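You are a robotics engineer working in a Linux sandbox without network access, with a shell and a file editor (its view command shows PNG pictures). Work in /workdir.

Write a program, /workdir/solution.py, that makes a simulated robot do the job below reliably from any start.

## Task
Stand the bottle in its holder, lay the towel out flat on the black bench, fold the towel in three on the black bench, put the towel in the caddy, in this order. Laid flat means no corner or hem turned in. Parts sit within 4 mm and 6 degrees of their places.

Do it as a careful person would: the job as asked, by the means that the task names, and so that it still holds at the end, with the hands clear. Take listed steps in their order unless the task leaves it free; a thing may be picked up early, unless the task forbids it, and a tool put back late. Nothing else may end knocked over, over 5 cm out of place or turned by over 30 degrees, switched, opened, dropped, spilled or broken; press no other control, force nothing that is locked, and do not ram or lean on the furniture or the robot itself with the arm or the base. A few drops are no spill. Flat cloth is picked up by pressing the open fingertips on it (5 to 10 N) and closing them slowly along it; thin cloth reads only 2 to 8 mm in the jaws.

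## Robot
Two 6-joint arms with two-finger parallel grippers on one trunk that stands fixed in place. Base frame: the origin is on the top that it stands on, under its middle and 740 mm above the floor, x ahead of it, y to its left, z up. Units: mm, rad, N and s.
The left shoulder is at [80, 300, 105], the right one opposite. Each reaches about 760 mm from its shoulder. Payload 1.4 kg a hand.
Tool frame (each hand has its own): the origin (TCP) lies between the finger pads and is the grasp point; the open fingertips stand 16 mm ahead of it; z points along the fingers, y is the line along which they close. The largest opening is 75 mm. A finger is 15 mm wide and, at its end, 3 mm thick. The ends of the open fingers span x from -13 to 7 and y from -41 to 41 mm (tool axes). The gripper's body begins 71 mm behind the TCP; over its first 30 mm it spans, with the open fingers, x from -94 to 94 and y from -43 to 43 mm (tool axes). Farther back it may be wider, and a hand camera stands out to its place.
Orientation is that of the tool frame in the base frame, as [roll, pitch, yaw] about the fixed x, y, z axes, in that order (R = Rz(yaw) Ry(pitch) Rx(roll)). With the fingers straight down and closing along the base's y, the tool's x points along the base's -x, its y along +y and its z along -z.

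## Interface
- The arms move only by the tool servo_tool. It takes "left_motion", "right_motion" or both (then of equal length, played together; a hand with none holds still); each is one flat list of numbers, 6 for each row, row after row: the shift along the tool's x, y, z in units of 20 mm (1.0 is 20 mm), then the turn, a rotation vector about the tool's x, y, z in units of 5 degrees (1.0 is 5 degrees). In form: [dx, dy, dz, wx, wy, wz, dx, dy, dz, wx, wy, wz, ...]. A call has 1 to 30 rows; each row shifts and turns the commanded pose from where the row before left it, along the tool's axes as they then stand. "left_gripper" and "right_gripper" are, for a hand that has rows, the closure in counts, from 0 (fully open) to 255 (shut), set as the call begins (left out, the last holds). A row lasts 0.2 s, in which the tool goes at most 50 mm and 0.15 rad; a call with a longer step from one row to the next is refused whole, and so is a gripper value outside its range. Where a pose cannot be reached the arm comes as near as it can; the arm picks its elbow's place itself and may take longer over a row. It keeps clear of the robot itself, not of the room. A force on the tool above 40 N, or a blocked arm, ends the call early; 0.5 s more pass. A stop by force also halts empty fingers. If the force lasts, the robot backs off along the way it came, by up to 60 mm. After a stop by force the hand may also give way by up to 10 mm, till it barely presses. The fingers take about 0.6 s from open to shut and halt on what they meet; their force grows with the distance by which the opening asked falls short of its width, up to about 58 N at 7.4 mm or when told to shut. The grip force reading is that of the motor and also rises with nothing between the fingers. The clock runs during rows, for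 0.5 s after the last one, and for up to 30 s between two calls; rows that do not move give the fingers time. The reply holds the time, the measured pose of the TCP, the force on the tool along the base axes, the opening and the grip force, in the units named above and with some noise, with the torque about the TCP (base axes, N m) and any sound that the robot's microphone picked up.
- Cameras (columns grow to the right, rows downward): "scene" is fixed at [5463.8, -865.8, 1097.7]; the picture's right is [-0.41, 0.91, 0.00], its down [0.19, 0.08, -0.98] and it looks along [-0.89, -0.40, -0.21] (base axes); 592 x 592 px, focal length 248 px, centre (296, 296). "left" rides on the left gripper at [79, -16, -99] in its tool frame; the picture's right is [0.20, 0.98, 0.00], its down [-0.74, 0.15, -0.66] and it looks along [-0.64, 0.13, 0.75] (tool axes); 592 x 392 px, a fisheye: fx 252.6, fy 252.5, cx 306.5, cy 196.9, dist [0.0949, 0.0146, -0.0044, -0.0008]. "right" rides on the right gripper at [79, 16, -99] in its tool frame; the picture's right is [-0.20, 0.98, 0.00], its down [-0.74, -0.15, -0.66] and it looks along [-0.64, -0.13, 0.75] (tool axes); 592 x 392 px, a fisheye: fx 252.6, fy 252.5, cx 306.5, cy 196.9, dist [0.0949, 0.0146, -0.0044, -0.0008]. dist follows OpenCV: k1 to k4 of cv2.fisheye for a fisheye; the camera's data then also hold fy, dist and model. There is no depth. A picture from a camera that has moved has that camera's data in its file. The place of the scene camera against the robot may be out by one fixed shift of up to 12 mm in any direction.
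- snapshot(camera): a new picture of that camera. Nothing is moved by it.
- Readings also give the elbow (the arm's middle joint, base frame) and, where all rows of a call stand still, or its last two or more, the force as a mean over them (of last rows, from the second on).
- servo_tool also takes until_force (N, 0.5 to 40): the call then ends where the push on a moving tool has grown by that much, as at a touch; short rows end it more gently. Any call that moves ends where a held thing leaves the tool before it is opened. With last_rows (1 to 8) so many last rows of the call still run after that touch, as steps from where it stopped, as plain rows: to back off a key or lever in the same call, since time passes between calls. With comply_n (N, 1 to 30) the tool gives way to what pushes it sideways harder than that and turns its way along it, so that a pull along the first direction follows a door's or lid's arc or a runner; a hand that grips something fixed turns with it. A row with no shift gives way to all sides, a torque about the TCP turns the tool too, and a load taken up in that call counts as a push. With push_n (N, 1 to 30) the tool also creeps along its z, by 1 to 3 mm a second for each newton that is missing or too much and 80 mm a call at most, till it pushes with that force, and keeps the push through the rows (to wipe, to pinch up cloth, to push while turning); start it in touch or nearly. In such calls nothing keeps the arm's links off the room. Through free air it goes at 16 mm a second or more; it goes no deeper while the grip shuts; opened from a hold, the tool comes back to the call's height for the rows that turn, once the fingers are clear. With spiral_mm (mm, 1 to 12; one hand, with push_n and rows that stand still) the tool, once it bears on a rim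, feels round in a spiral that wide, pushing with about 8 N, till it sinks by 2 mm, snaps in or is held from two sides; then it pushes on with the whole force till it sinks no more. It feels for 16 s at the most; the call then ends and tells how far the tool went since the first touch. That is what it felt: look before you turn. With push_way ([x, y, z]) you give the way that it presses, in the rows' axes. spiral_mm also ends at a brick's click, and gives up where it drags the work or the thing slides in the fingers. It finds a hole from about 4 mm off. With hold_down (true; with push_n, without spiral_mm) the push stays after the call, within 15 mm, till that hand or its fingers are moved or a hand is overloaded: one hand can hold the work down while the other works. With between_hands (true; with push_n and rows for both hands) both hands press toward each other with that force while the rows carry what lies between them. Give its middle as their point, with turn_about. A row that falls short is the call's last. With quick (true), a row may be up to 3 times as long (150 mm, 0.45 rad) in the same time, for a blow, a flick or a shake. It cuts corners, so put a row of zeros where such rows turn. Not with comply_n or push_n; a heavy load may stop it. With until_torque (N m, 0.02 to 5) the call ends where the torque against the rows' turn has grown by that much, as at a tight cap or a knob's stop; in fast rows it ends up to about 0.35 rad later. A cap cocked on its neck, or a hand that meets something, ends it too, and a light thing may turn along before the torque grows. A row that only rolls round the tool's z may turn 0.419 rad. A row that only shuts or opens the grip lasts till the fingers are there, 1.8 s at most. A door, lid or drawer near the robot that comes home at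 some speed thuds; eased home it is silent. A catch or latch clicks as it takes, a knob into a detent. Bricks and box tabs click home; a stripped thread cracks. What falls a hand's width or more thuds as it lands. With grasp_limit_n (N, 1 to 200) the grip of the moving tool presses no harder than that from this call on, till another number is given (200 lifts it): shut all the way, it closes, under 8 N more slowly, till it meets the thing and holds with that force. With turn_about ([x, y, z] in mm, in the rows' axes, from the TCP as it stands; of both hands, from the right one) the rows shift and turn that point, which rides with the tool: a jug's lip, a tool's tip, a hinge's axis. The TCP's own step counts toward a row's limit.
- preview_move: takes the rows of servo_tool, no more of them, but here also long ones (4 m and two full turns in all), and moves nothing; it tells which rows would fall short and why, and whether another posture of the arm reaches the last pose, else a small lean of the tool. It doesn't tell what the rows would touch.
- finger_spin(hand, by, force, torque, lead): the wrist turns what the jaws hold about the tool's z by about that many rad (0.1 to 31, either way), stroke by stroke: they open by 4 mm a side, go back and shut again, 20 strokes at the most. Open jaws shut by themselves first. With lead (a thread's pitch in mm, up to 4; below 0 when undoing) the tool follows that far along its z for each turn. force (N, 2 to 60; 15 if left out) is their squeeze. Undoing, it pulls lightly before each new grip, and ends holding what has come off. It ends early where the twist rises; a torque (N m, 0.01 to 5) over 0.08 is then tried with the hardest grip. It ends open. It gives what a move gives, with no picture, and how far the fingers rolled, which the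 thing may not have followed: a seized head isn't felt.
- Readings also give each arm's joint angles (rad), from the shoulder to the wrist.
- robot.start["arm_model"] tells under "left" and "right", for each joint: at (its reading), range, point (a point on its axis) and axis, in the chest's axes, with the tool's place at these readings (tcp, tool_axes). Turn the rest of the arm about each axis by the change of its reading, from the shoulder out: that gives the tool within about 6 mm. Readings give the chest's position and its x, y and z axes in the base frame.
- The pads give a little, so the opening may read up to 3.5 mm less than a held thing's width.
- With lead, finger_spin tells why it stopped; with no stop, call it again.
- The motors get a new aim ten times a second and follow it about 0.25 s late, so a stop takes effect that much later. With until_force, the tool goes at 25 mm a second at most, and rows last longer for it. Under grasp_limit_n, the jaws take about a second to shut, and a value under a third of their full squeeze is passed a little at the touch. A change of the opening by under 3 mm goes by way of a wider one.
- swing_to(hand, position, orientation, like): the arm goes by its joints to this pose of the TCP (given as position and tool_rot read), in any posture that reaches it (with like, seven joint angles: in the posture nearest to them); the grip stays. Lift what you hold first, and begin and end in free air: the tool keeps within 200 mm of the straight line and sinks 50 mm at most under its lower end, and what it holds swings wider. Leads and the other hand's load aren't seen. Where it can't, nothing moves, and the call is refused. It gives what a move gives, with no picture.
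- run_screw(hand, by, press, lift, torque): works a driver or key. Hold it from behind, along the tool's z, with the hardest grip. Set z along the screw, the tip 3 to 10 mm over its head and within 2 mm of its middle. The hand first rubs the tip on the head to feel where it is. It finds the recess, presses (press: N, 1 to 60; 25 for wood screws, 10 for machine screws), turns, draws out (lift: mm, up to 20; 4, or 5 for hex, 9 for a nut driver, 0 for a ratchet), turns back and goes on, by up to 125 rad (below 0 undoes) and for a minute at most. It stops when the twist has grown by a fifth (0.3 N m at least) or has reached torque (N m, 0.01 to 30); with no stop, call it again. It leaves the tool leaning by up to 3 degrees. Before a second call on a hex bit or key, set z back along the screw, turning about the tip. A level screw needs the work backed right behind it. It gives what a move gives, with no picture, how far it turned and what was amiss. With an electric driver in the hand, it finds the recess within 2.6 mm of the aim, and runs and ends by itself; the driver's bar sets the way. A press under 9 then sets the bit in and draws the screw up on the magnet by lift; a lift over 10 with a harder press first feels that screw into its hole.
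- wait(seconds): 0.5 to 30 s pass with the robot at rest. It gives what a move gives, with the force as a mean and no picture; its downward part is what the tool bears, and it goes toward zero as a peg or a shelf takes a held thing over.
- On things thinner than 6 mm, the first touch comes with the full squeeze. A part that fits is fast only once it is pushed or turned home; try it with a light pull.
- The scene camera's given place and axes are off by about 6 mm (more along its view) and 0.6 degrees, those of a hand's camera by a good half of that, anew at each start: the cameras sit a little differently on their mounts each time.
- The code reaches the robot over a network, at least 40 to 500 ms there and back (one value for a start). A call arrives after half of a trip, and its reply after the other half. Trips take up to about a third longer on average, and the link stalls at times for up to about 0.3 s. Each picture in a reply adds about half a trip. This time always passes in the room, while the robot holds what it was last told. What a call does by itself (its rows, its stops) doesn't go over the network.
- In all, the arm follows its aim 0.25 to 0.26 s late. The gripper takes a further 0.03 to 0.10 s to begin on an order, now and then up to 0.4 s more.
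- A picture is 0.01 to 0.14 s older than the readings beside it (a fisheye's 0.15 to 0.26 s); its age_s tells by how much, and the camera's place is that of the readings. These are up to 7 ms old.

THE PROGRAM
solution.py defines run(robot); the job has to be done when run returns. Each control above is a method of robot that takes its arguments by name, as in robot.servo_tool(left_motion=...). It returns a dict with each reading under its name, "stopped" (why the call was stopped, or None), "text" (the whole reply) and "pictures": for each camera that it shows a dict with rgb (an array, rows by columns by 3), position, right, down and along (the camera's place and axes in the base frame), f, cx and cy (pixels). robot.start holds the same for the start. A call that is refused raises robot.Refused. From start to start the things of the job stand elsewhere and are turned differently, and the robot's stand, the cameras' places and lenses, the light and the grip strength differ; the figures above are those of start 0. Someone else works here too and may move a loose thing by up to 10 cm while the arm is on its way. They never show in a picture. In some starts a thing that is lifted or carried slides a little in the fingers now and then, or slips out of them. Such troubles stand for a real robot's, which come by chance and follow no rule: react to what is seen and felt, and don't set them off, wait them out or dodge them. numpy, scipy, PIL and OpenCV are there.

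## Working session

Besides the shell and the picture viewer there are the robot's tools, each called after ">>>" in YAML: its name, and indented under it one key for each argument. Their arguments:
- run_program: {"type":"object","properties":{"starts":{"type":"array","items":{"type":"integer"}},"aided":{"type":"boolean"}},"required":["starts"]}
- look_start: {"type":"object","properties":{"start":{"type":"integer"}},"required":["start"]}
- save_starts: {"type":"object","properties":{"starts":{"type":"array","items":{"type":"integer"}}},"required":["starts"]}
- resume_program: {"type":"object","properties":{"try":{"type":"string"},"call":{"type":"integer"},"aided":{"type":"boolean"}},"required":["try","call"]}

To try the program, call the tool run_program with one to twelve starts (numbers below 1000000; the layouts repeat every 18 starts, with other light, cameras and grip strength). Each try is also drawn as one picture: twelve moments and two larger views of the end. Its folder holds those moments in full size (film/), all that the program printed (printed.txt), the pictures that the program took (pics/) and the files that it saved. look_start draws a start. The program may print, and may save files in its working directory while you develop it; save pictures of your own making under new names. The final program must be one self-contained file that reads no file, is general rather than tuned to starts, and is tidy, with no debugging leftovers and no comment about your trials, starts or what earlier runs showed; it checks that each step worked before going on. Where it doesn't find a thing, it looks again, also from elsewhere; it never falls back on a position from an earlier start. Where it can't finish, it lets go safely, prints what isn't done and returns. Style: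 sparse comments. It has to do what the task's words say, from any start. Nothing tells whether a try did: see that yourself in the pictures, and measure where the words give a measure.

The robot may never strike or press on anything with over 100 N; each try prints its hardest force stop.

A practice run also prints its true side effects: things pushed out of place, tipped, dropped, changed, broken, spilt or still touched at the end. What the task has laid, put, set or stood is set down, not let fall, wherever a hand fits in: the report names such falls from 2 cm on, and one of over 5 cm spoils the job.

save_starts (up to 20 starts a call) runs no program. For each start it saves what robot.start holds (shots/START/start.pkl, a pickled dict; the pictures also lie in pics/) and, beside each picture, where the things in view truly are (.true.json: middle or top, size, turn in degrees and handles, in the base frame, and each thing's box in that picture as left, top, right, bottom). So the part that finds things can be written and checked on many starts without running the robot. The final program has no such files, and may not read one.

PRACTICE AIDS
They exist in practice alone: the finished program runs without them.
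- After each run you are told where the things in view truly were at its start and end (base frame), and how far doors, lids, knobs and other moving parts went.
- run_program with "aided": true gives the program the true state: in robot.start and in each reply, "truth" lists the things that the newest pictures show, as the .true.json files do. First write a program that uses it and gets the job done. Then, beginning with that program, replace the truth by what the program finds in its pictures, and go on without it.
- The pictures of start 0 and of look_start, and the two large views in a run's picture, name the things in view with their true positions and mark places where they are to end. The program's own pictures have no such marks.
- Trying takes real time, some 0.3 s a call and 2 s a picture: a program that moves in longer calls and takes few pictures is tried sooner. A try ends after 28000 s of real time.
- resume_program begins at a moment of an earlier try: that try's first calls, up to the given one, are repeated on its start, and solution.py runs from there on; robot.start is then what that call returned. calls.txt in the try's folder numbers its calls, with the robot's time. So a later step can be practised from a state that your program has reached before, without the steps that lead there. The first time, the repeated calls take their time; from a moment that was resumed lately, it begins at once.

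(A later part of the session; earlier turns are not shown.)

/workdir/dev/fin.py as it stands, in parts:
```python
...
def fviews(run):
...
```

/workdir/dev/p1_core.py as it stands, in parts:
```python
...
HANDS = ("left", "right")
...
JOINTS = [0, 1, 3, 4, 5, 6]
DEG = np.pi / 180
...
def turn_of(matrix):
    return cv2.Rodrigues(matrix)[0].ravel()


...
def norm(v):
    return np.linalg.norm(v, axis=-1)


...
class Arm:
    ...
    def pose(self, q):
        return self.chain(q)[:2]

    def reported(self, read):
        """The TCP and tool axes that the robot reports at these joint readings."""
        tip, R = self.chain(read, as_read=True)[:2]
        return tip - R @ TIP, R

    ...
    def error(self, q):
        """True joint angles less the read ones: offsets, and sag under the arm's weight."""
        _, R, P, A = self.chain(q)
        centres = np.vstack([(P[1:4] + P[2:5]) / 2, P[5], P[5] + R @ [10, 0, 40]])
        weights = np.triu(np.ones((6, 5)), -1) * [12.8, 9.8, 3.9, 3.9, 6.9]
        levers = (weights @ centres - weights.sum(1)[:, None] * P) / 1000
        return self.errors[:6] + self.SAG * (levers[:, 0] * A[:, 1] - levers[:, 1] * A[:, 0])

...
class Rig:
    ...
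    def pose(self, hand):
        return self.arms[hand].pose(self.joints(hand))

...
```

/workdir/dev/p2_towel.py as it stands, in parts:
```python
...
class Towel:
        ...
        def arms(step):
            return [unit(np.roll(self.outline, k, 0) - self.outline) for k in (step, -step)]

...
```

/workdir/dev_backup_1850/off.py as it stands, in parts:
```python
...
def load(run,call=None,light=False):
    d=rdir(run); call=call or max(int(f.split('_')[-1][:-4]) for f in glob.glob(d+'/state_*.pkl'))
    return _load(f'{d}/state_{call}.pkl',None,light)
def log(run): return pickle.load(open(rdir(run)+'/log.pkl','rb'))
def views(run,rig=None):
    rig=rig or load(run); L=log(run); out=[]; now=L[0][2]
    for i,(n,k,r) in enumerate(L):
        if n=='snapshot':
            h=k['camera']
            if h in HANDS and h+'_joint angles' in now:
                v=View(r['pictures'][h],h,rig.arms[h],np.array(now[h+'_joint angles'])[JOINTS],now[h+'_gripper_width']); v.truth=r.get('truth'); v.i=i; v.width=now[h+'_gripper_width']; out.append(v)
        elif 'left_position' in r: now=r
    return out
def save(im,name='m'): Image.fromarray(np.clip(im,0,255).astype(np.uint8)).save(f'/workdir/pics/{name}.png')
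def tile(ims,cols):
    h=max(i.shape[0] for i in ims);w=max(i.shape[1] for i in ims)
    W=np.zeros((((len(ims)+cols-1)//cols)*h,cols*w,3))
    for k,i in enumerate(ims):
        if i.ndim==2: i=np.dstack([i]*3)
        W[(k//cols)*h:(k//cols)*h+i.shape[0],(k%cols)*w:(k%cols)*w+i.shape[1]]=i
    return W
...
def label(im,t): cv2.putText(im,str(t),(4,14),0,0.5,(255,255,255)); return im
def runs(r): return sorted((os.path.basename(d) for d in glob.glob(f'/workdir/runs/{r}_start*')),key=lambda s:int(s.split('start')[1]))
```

View /workdir/pics/m.png

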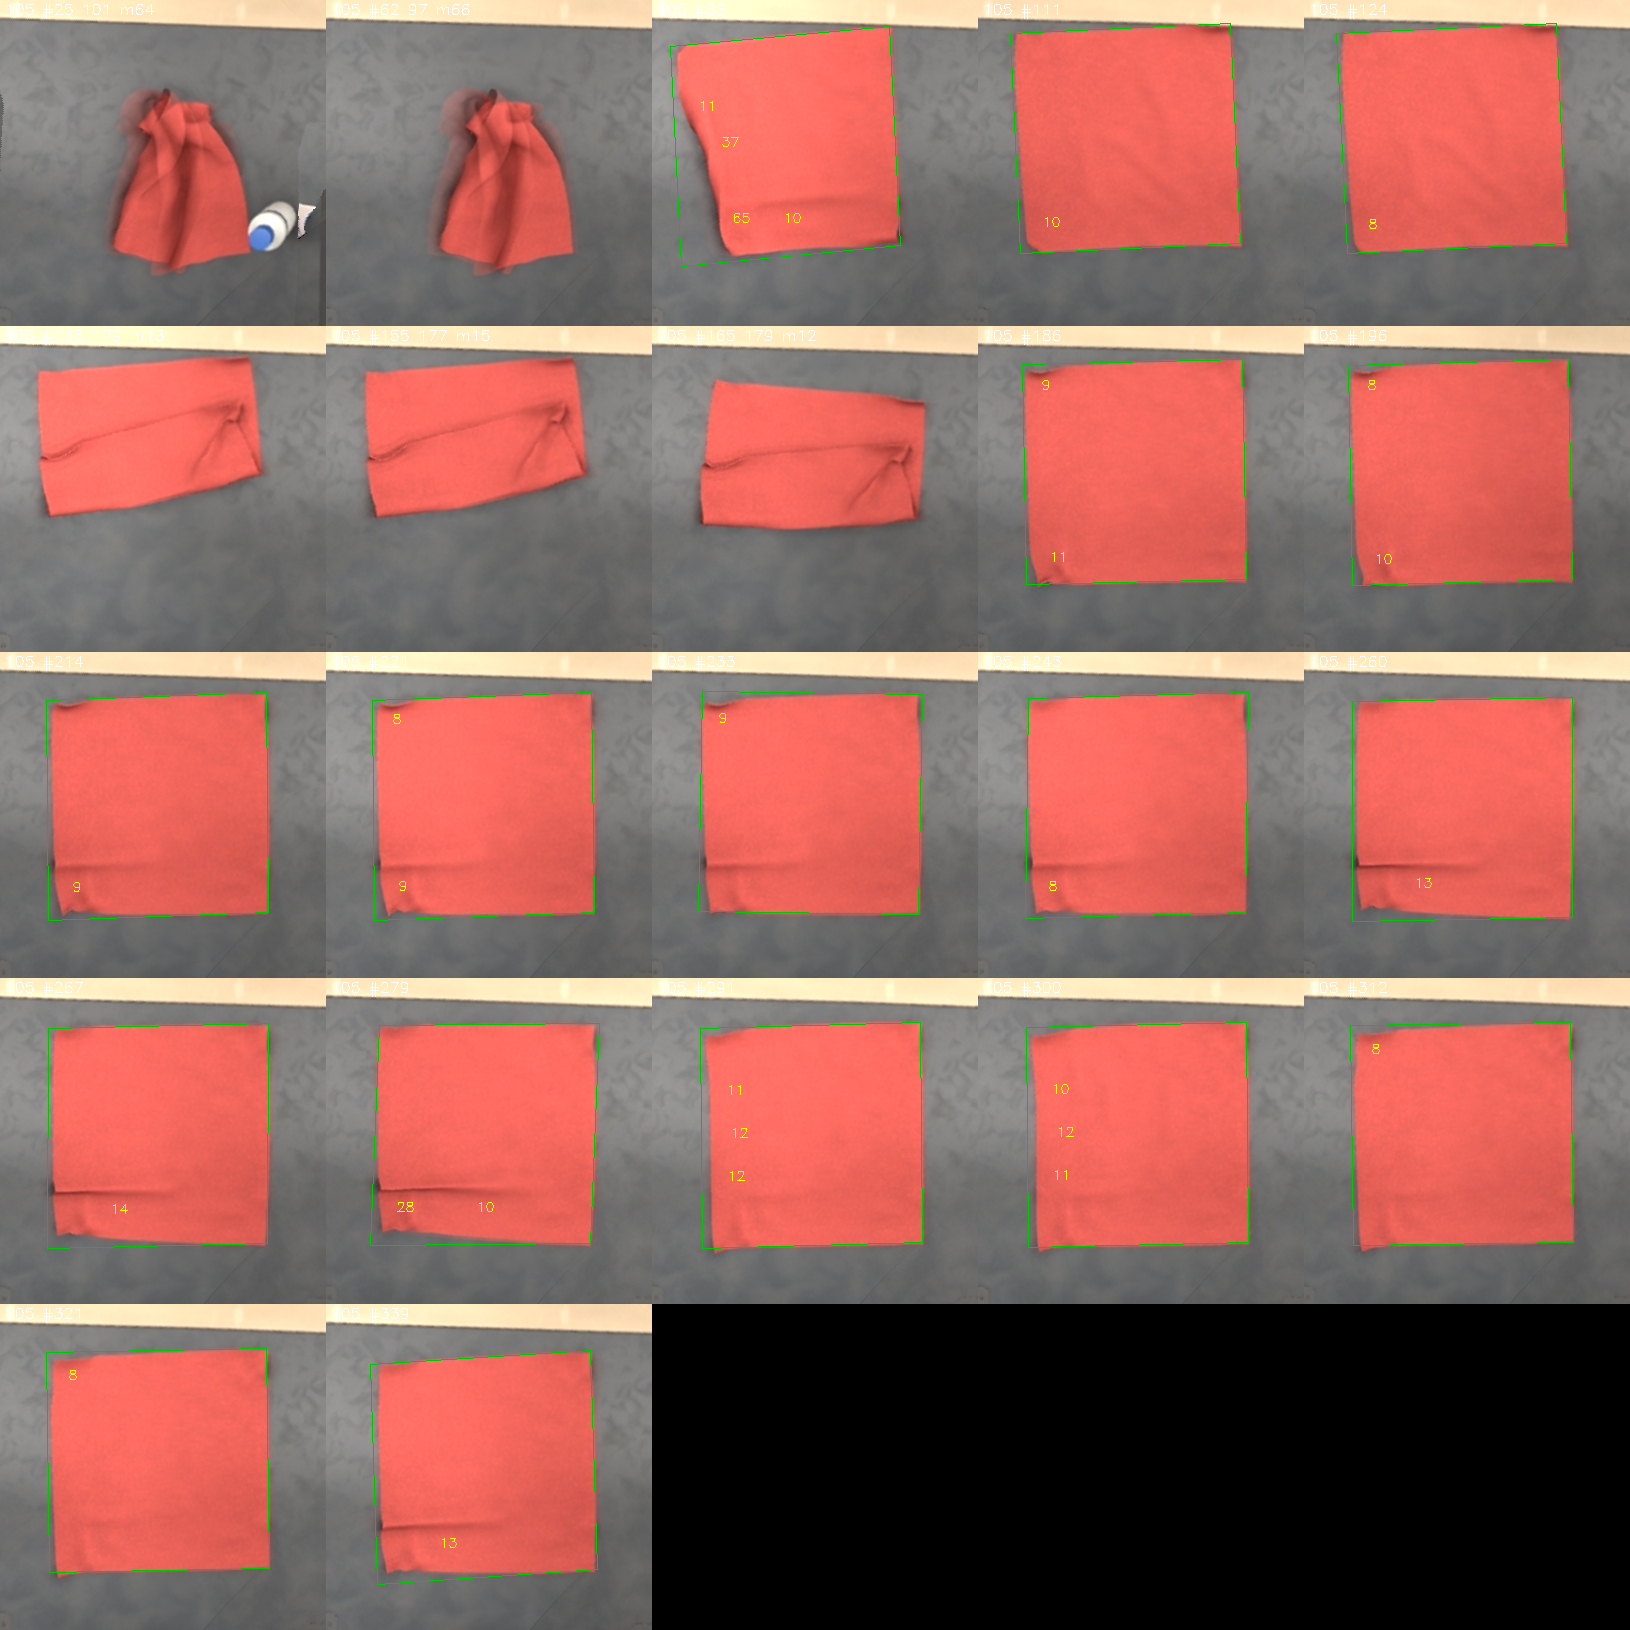

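```bash
cd /workdir/dev; cat > q.py <<'E'
from fin import *
V=fviews('075_start105')
for h in HANDS: print(h,V[h=='right'].arm.errors[:6]/DEG,V[h=='right'].arm.errors[6:9],V[h=='right'].arm.errors[9:12]/DEG,V[h=='right'].arm.errors[12:15],V[h=='right'].arm.errors[15:]/DEG)
save(tile([label(v.raw.copy()[:300,60:540],f'#{v.i} {v.hand}') for v in V if v.i in (129,130,135,136,139,140,201,202,247)],3))
for v in V:
    if v.i in (129,130,135,136,139,140,201,202,247): print(v.i,v.arm.pose(v.q)[0],v.arm.pose(v.q)[1][:,1]*100)
E
python3 q.py; cp ../pics/m.png ../pics/m2.png; python3 fin.py 1.6 6 075_start110:0:12 075_start110:28:46; 
```

```text
left [ 1.6  0.3 -1.5  1.7  0.4 -2.9] [2.7 0.1 6.7] [-0.1 -0.3  0.2] [-0.7  0.7 -2.8] [-0.4 -0.9 -0.2]
right [ 0.5 -0.6  1.9  6.3 -0.1 -0.7] [-0.1 -2.2  0.2] [-0.8 -0.2  0. ] [ 0.7 -0.7  3.2] [1.3 0.9 0.1]
129 [169.5 132.1  70.5] [100.    2.8   0.2]
130 [ 176.1 -139.4   65.7] [-99.9   0.2   4.9]
135 [224.1 132.1  43. ] [ 99.4   2.8 -10.4]
136 [ 209.7 -123.3   41.5] [-98.9  -1.3  14.9]
139 [291.1 140.5  26.8] [ 82.3   0.5 -56.9]
140 [ 328.  -101.2   16.9] [-85.1  -2.3  52.4]
201 [158.9 125.1  69.6] [99.9  3.8  0.2]
202 [ 163.9 -145.1   64.9] [-99.9  -0.9   4.8]
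247 [156.3 125.6  70.3] [100.   -0.6  -0.3]
```

View /workdir/pics/m2.png

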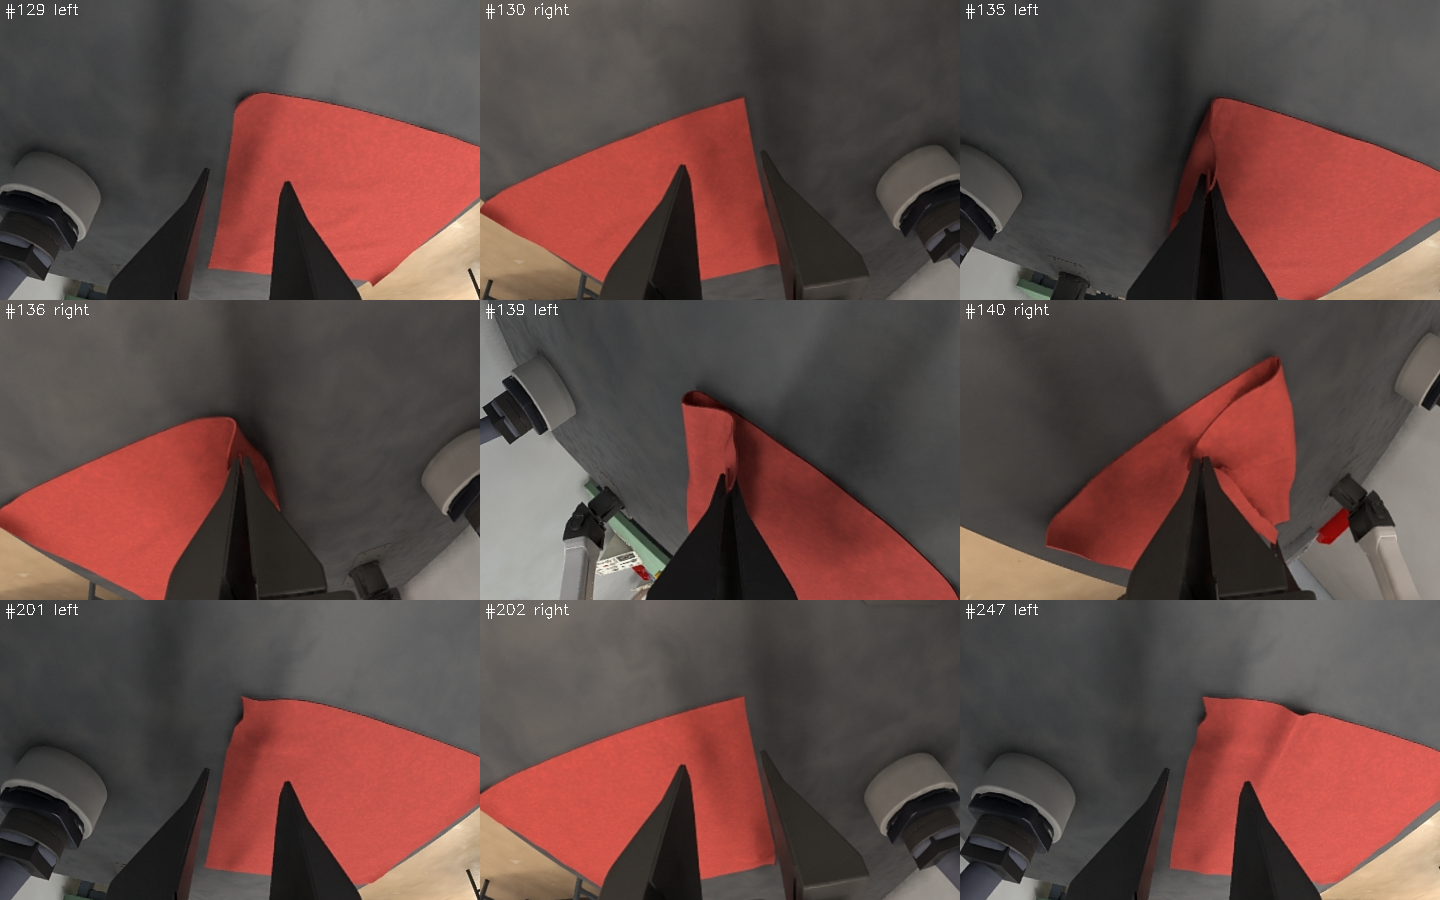

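View /workdir/pics/m.png

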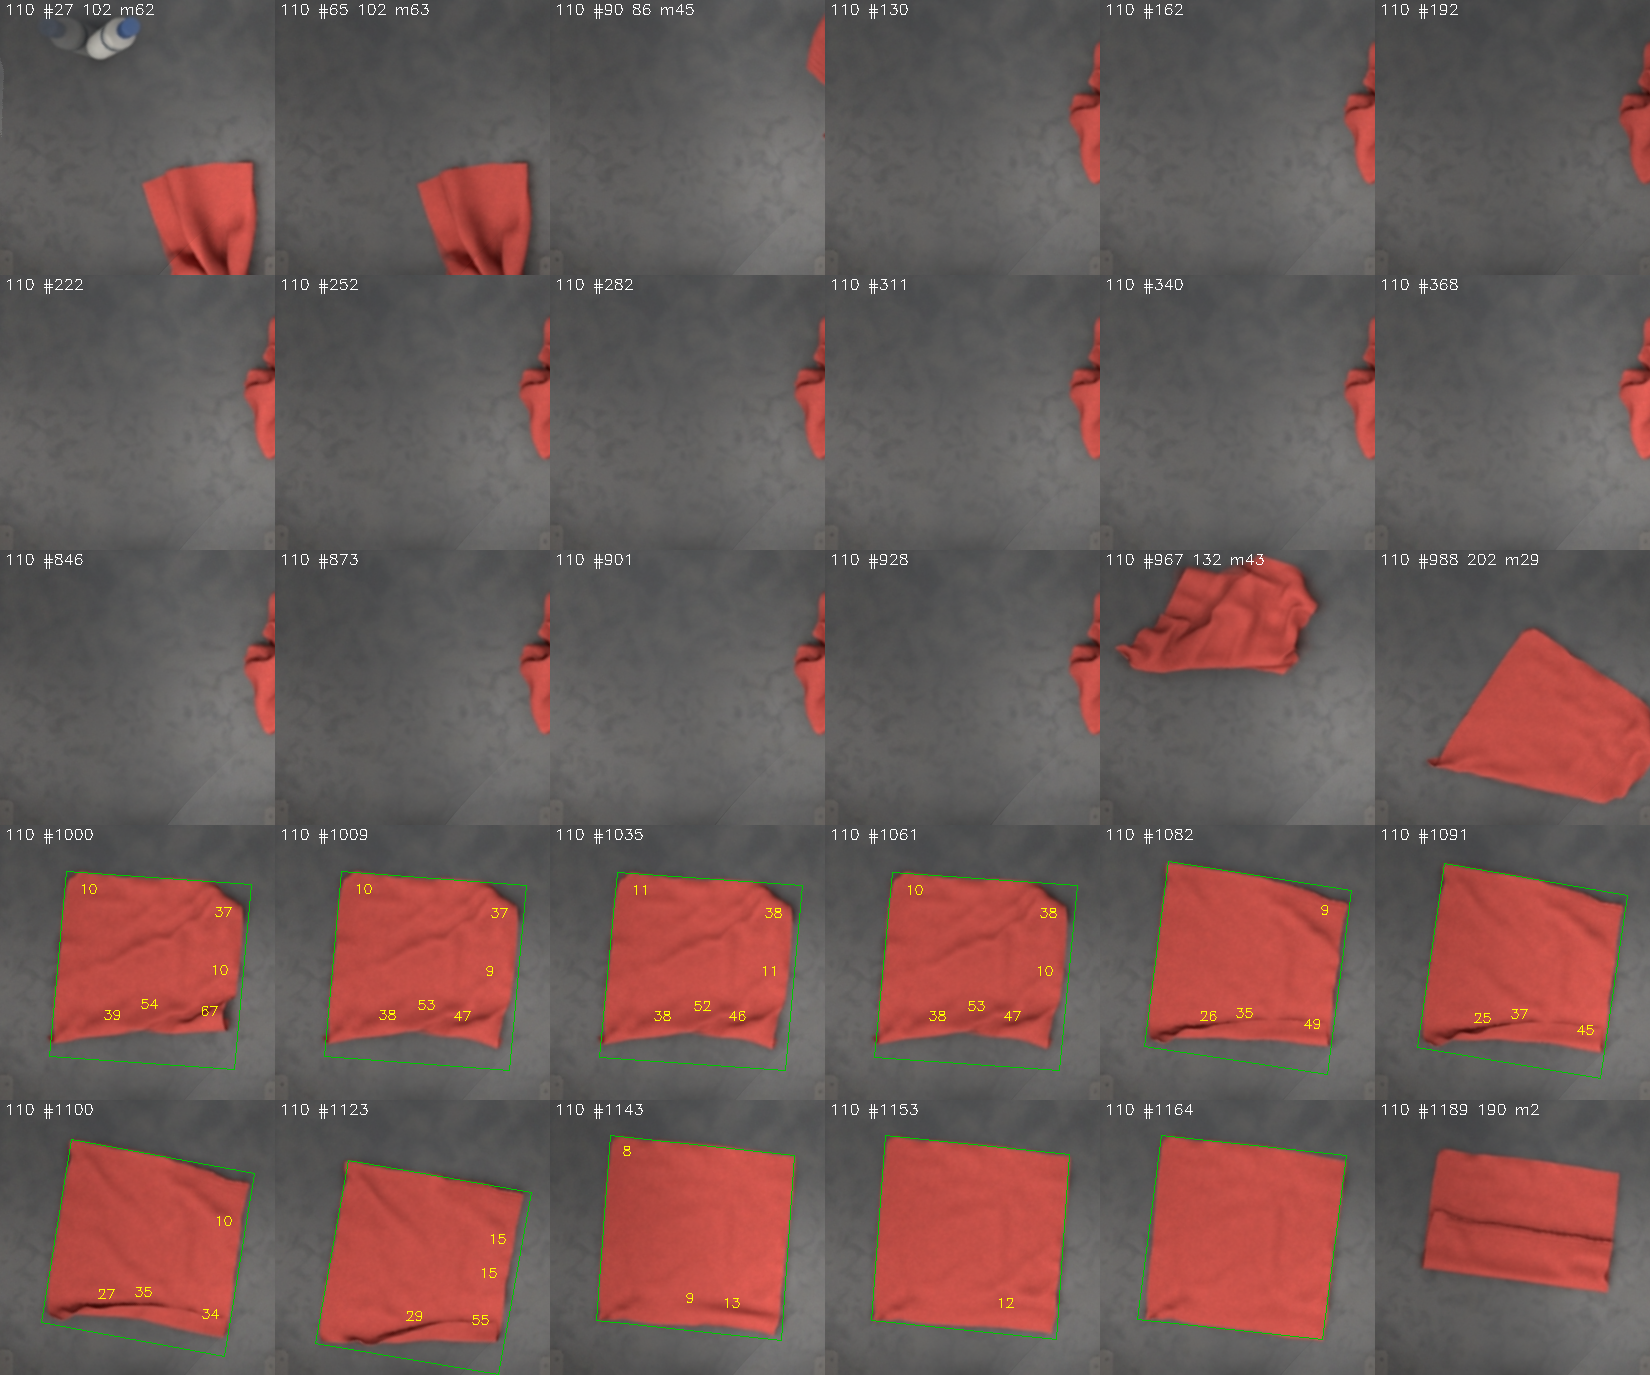

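```bash
cd /workdir/dev; python3 fin.py 1.6 6 075_start101 075_start100:0:16
```

```text
(no output)
```

View /workdir/pics/m.png

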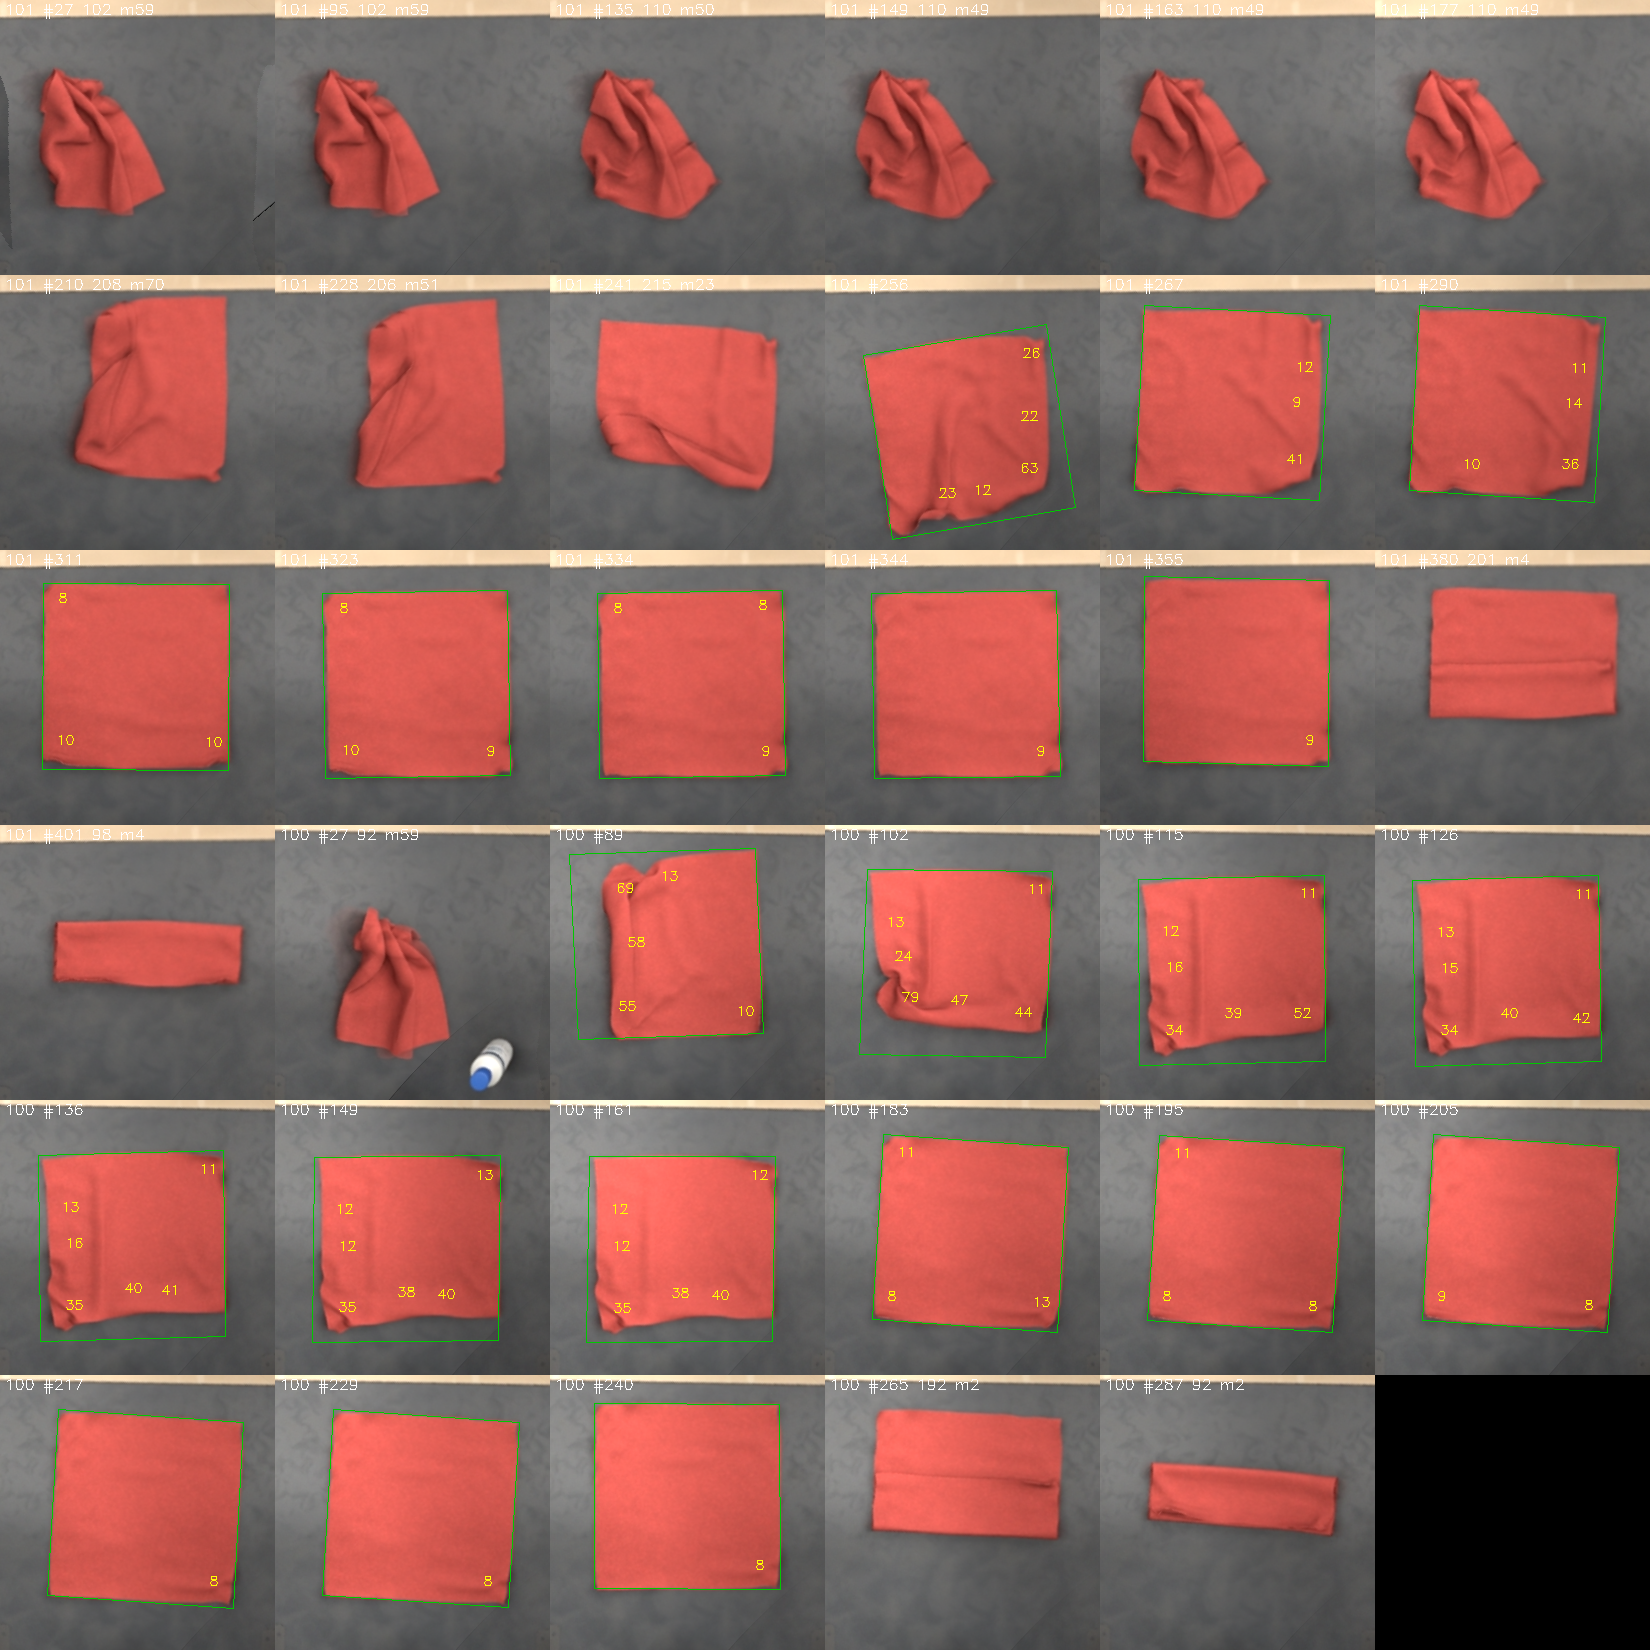

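```bash
cd /workdir/dev; sed -n 72,118p ../runs/075_start101/calls.txt | tr '\n' ';'; ls ../runs/075_start101/film; cat > q.py <<'E'
from fin import *
V=fviews('075_start101')
W=[v for v in V if 95<v.i<156]
save(tile([label(v.raw.copy(),f'#{v.i} {v.hand}') for v in W],3))
for v in W: print(v.i,v.hand,v.arm.pose(v.q)[0],v.arm.pose(v.q)[1][:,2]*100, v.read)
E
python3 q.py
```

```text
72 130.0 s servo_tool;73 130.2 s snapshot;74 134.8 s servo_tool;75 135.1 s snapshot;76 135.5 s snapshot;77 136.2 s preview_move;78 143.1 s servo_tool;79 144.5 s servo_tool;80 144.8 s snapshot;81 145.4 s snapshot;82 147.4 s servo_tool;83 149.4 s servo_tool;84 152.2 s servo_tool;85 154.7 s servo_tool;86 157.3 s servo_tool;87 161.7 s servo_tool;88 164.2 s servo_tool;89 169.2 s servo_tool;90 173.4 s servo_tool;91 173.7 s snapshot;92 174.2 s snapshot;93 174.9 s preview_move;94 181.8 s servo_tool;95 183.2 s servo_tool;96 183.6 s snapshot;97 184.2 s snapshot;98 186.1 s servo_tool;99 187.6 s servo_tool;100 189.8 s servo_tool;101 192.2 s servo_tool;102 193.2 s swing_to;103 197.7 s servo_tool;104 199.9 s servo_tool;105 200.9 s swing_to;106 205.9 s servo_tool;107 210.2 s servo_tool;108 210.5 s snapshot;109 210.9 s snapshot;110 211.6 s preview_move;111 218.4 s servo_tool;112 220.1 s servo_tool;113 220.4 s snapshot;114 222.5 s servo_tool;115 224.7 s servo_tool;116 230.0 s servo_tool;117 231.8 s servo_tool;118 235.6 s servo_tool;00_0s.png
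01_39s.png
02_66s.png
03_103s.png
04_135s.png
05_193s.png
06_248s.png
07_349s.png
08_439s.png
09_617s.png
10_726s.png
11_845s.png
100 left [180.3 116.7  70.7] [ -2.4 -38.8 -92.2] [ 0.9 -0.4  2.3  0.9  1.3 -0.7]
101 right [193.2 -24.1  71.7] [-15.9  36.4 -91.8] [ 1.   0.   2.   0.9  1.2 -1. ]
114 left [325.8 322.4 368.3] [ 74.8 -30.5 -58.9] [-0.7 -0.4  1.5  1.4  0.8  1.7]
115 right [ 354.9 -285.9  365.4] [ 67.1  23.2 -70.4] [-0.4 -0.3  1.4  1.4  1.1  1.9]
120 left [182.1 134.4  69.7] [  4.9 -45.3 -89. ] [ 0.8 -0.5  2.4  0.8  1.3 -0.7]
121 right [206.3 -26.4  73.2] [-16.   32.6 -93.2] [ 1.   0.1  1.9  1.   1.2 -1. ]
134 left [355.  284.6 368.5] [ 67.6 -23.1 -70. ] [-0.3 -0.3  1.3  1.4  1.1  2. ]
135 right [ 356.4 -286.4  368.4] [ 67.1  23.3 -70.4] [-0.4 -0.3  1.3  1.4  1.1  1.9]
140 left [167.2  57.1  66.8] [ 42.6  -9.3 -90. ] [ 1.3 -0.1  2.1  0.9  2.   0.8]
148 left [353.8 284.6 369.3] [ 68.1 -22.6 -69.7] [-0.3 -0.3  1.3  1.4  1.1  2. ]
149 right [ 356.8 -286.5  365.9] [ 66.6  23.  -70.9] [-0.4 -0.3  1.3  1.4  1.1  1.9]
154 left [165.4  56.2  66.6] [ 42.3  -8.5 -90.2] [ 1.3 -0.1  2.1  0.9  2.   0.8]
```

View /workdir/pics/m.png

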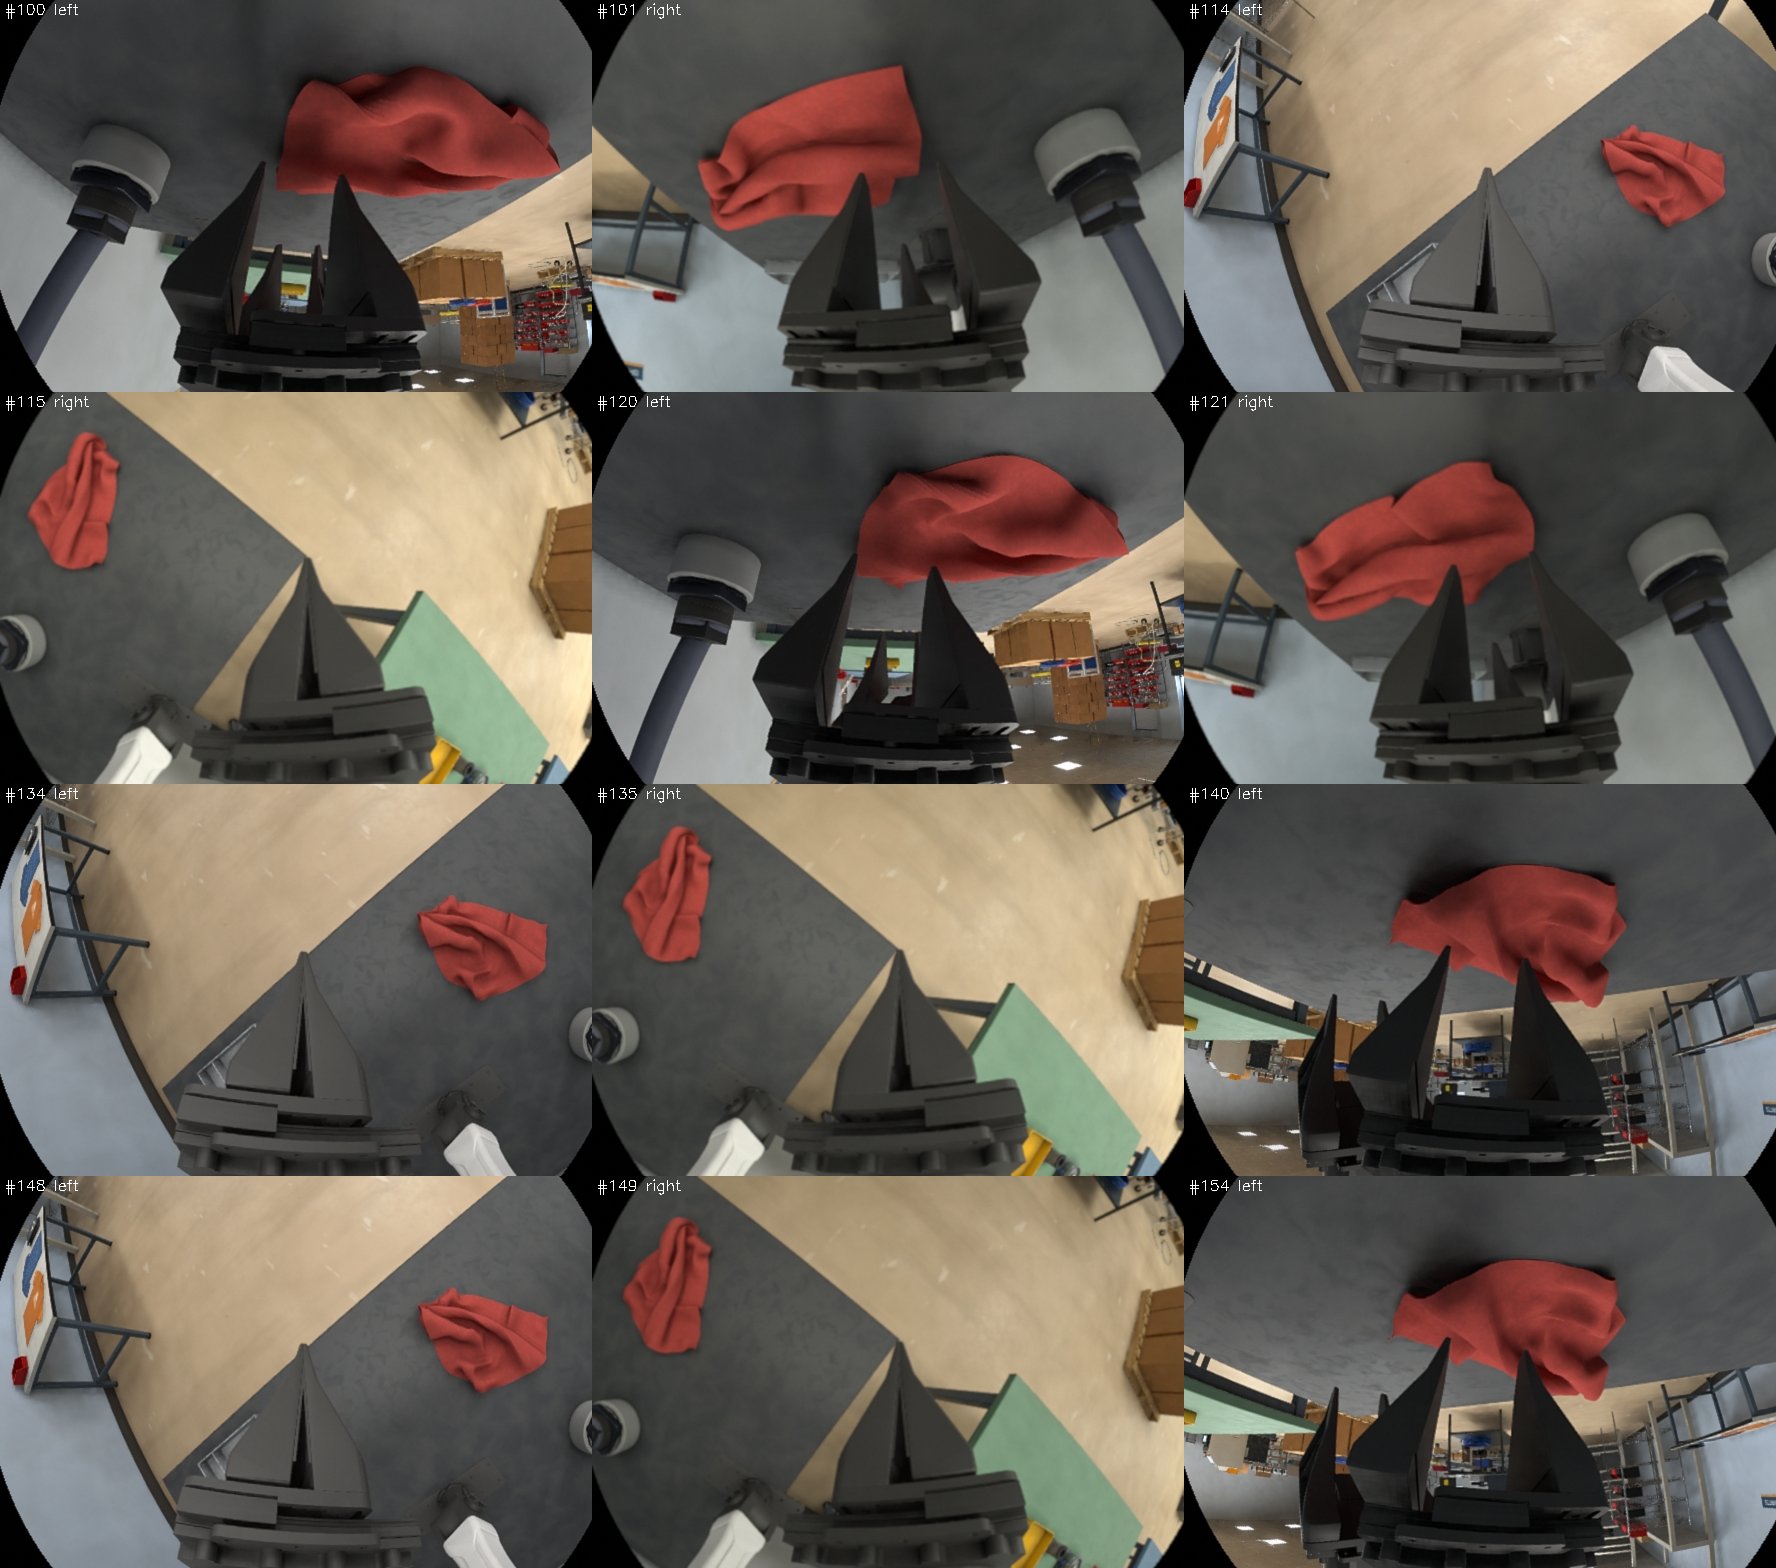

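```bash
cd /workdir/dev; cat > q.py <<'E'
from off import *
import re,collections
allv=[]; texts=collections.Counter()
for run in runs('071')+runs('06[0-9]'):
    try: L=log(run); rig=load(run,light=True)
    except Exception: continue
    if len(L)<100: continue
    prev={h:0 for h in HANDS}
    for i,(n,k,r) in enumerate(L):
        if n=='servo_tool':
            for l in r['text'].split('\n'):
                if ':' not in l or len(l)>70: texts[re.sub(r'[-\d.]+','N',l)[:150]]+=1
            for h in HANDS:
                a=rig.arms[h]; rd=np.array(r[h+'_joint angles'])[JOINTS]; s=r['_sent'][h]
                (p,R),(p2,R2)=a.reported(rd),a.reported(s)
                ang=norm(turn_of(R@R2.T))/DEG
                if a.pose(rd+a.error(rd))[0][2]>45 and not r['stopped']:
                    allv.append((ang,norm(p-p2),abs(rd-s).max()/DEG))
                    if (ang>4.5 or norm(p-p2)>25) and not prev[h]: print(run,i,h,round(ang,1),round(norm(p-p2)),(rd-s)/DEG)
                    prev[h]=(ang>4.5 or norm(p-p2)>25)
print(np.percentile(allv,[50,90,99,99.9],0))
for t,c in texts.most_common(20): print(c,t)
E
python3 q.py 2>&1 | tail -70
```

```text
071_start11 259 right 45.5 103 [ 15.5   1.7   9.6  -3.4   4.4 -35.5]
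071_start11 264 left 7.7 10 [-2.8 -1.3 -1.1  1.  -0.7  4.9]
071_start11 264 right 7.7 10 [-3.3 -0.  -1.8  0.7 -1.1  4.4]
071_start11 319 left 5.3 40 [ 5.   0.2 -2.7  2.3  0.7 -1.3]
071_start13 19 left 7.6 8 [-0.7  0.6 -0.5  0.1  1.7 -7.8]
071_start13 36 left 30.7 187 [ 20.4 -11.3  18.3  -5.6  -5.2  -8.8]
071_start13 56 left 7.2 13 [-2.1 -1.  -1.6  1.5 -0.5  5.4]
071_start13 56 right 7.5 15 [-2.1 -1.3 -1.2  1.2 -0.3  5.8]
071_start14 19 left 7.8 8 [-0.7  0.7 -0.7 -0.1  1.8 -7.9]
071_start14 36 left 39.5 286 [34.6 -2.4  4.3 -0.7 -2.8 -4. ]
071_start14 54 left 19.3 26 [-6.9  0.6 -5.2  2.6 -1.6 12.9]
071_start14 54 right 22.3 40 [-7.4 -2.6 -2.9  2.4 -1.3 15.9]
071_start14 74 left 9.6 26 [-5.6 -0.8 -3.9  2.6 -2.8  3.7]
071_start14 74 right 14.8 46 [-4.5 -6.1  4.7 -0.8 -0.9 10.9]
071_start14 79 left 7.7 31 [ 6.3 -0.1  4.2 -2.7  3.3 -2.9]
071_start14 79 right 13.7 26 [  4.9   4.8  -2.8  -0.5   1.2 -10.6]
071_start14 197 left 8.1 67 [ 7.9 -4.4  5.9 -1.2  1.1 -1.6]
071_start15 19 left 7.6 7 [-0.7  0.7 -0.8  0.2  1.5 -7.9]
071_start15 35 left 33.0 273 [32.9  1.6  0.1  0.4 -0.1  0.1]
071_start15 52 left 7.8 15 [-2.7 -0.3 -1.9  1.1 -0.2  5.6]
071_start15 52 right 7.5 10 [-2.7  0.7 -2.1  1.3 -0.7  5.2]
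071_start15 62 right 7.8 33 [ 0.6 -0.8  0.3 -7.2 -0.9  0.3]
071_start15 91 right 30.1 39 [-10.   -1.2  -5.8   2.2  -2.9  20.1]
071_start15 97 right 26.1 71 [ 10.2   1.1   6.   -2.1   3.  -20. ]
071_start15 102 left 44.0 52 [-15.2  -1.2  -8.8   3.   -3.9  28.9]
071_start15 108 left 38.8 96 [ 14.9   0.9   9.3  -3.2   4.4 -29.1]
071_start15 134 right 6.6 34 [ 0.   1.2  0.4 -8.1  0.3  0.1]
071_start15 139 left 13.5 26 [-3.4 -3.  -0.9  1.2 -1.6 10.1]
071_start15 139 right 15.2 36 [-3.6 -4.6  2.2 -0.  -1.8 11.7]
071_start15 154 left 7.1 16 [ 2.4 -0.3  2.5 -1.9  2.3 -5.4]
071_start15 154 right 8.1 13 [ 2.   0.   1.4 -1.5  1.1 -6.7]
071_start18 19 left 7.4 6 [-0.6  0.3 -0.6  0.1  1.7 -7.5]
071_start18 36 left 33.5 192 [ 21.3  -8.8  14.3  -4.1  -6.2 -10.5]
071_start18 56 left 7.3 16 [-2.8 -1.  -1.5  1.6 -0.8  4.8]
071_start18 56 right 7.7 13 [-1.9 -0.9 -1.3  0.8 -0.5  6.2]
071_start18 186 right 44.2 51 [-14.4  -1.9  -8.5   3.4  -4.1  29.9]
071_start18 192 right 39.5 94 [ 14.1   0.2   9.7  -3.    3.6 -30.4]
071_start18 218 left 7.8 20 [-1.9 -2.3 -0.2  1.3 -0.7  6. ]
071_start18 218 right 7.1 15 [-1.9 -1.8  0.3  0.6 -0.9  5.2]
071_start18 249 left 6.1 46 [ 4.7 -2.7  3.2  0.  -0.5 -2. ]
071_start20 19 left 7.8 7 [-0.6  0.7 -0.8 -0.1  1.8 -7.8]
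071_start20 37 right 33.3 248 [32.8  6.3 -6.6  2.8 -0.3 -0.3]
071_start20 93 left 52.0 56 [-15.9  -2.4  -9.2   3.3  -4.4  36. ]
071_start20 99 left 46.6 100 [ 15.3   1.6   9.8  -3.6   4.4 -36.1]
071_start20 162 right 6.1 39 [ 6.8 -0.8  0.9 -2.2  2.5  1.2]
071_start21 19 left 7.5 8 [-0.6  0.5 -0.2 -0.4  1.9 -7.4]
071_start21 38 left 39.5 247 [35.   3.1 -2.7  1.  -1.5 -4.2]
071_start21 95 left 36.7 42 [-12.3  -1.8  -7.6   3.2  -2.7  24.2]
071_start21 101 left 33.5 77 [ 12.1   0.9   8.2  -3.6   3.6 -24.9]
071_start21 115 right 30.4 35 [-10.2  -1.6  -6.1   2.8  -2.5  20. ]
071_start21 121 right 33.0 80 [ 13.1   0.4   8.2  -3.4   3.6 -23.7]
071_start22 19 left 7.8 8 [-0.3  0.6 -0.4 -0.3  2.3 -7.5]
071_start22 36 left 37.5 306 [37.3  5.7 -6.9  3.  -0.1 -0.1]
071_start22 92 left 37.7 40 [-12.3  -1.3  -7.4   2.6  -3.5  25.3]
071_start22 98 left 33.6 78 [ 11.5   0.7   8.3  -3.1   3.1 -25.9]
071_start22 173 left 14.9 45 [-4.6 -5.5  3.7 -0.3 -0.7 10.7]
071_start22 173 right 10.4 25 [-5.9 -1.2 -2.6  1.7 -3.   4.1]
071_start22 178 left 14.4 25 [  4.1   3.8  -1.1  -1.5   0.6 -11.7]
071_start22 178 right 8.2 33 [ 6.   0.2  4.5 -2.8  3.  -3.7]
071_start22 183 left 59.2 59 [-18.4  -1.9 -10.4   3.3  -4.7  40.7]
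071_start22 189 left 53.5 118 [ 18.    0.   12.3  -4.    5.  -40.9]
071_start22 222 left 14.9 31 [-3.6 -4.2  1.4  0.3 -1.4 11.3]
071_start22 222 right 13.7 21 [-3.1 -3.  -0.7  0.8 -1.5 10.6]
071_start22 237 left 8.0 15 [ 1.8 -1.2  3.4 -2.4  1.4 -6.6]
071_start22 237 right 6.9 17 [ 2.8 -0.7  2.9 -1.7  2.3 -4.9]
[[  0.6   3.6   0.8]
 [  1.7   8.4   1.8]
 [ 33.   58.8  22.3]
 [ 52.  274.9  36.5]]
17 chest axes: [[N, N, N], [N, N, N], [N, N, N]]
```

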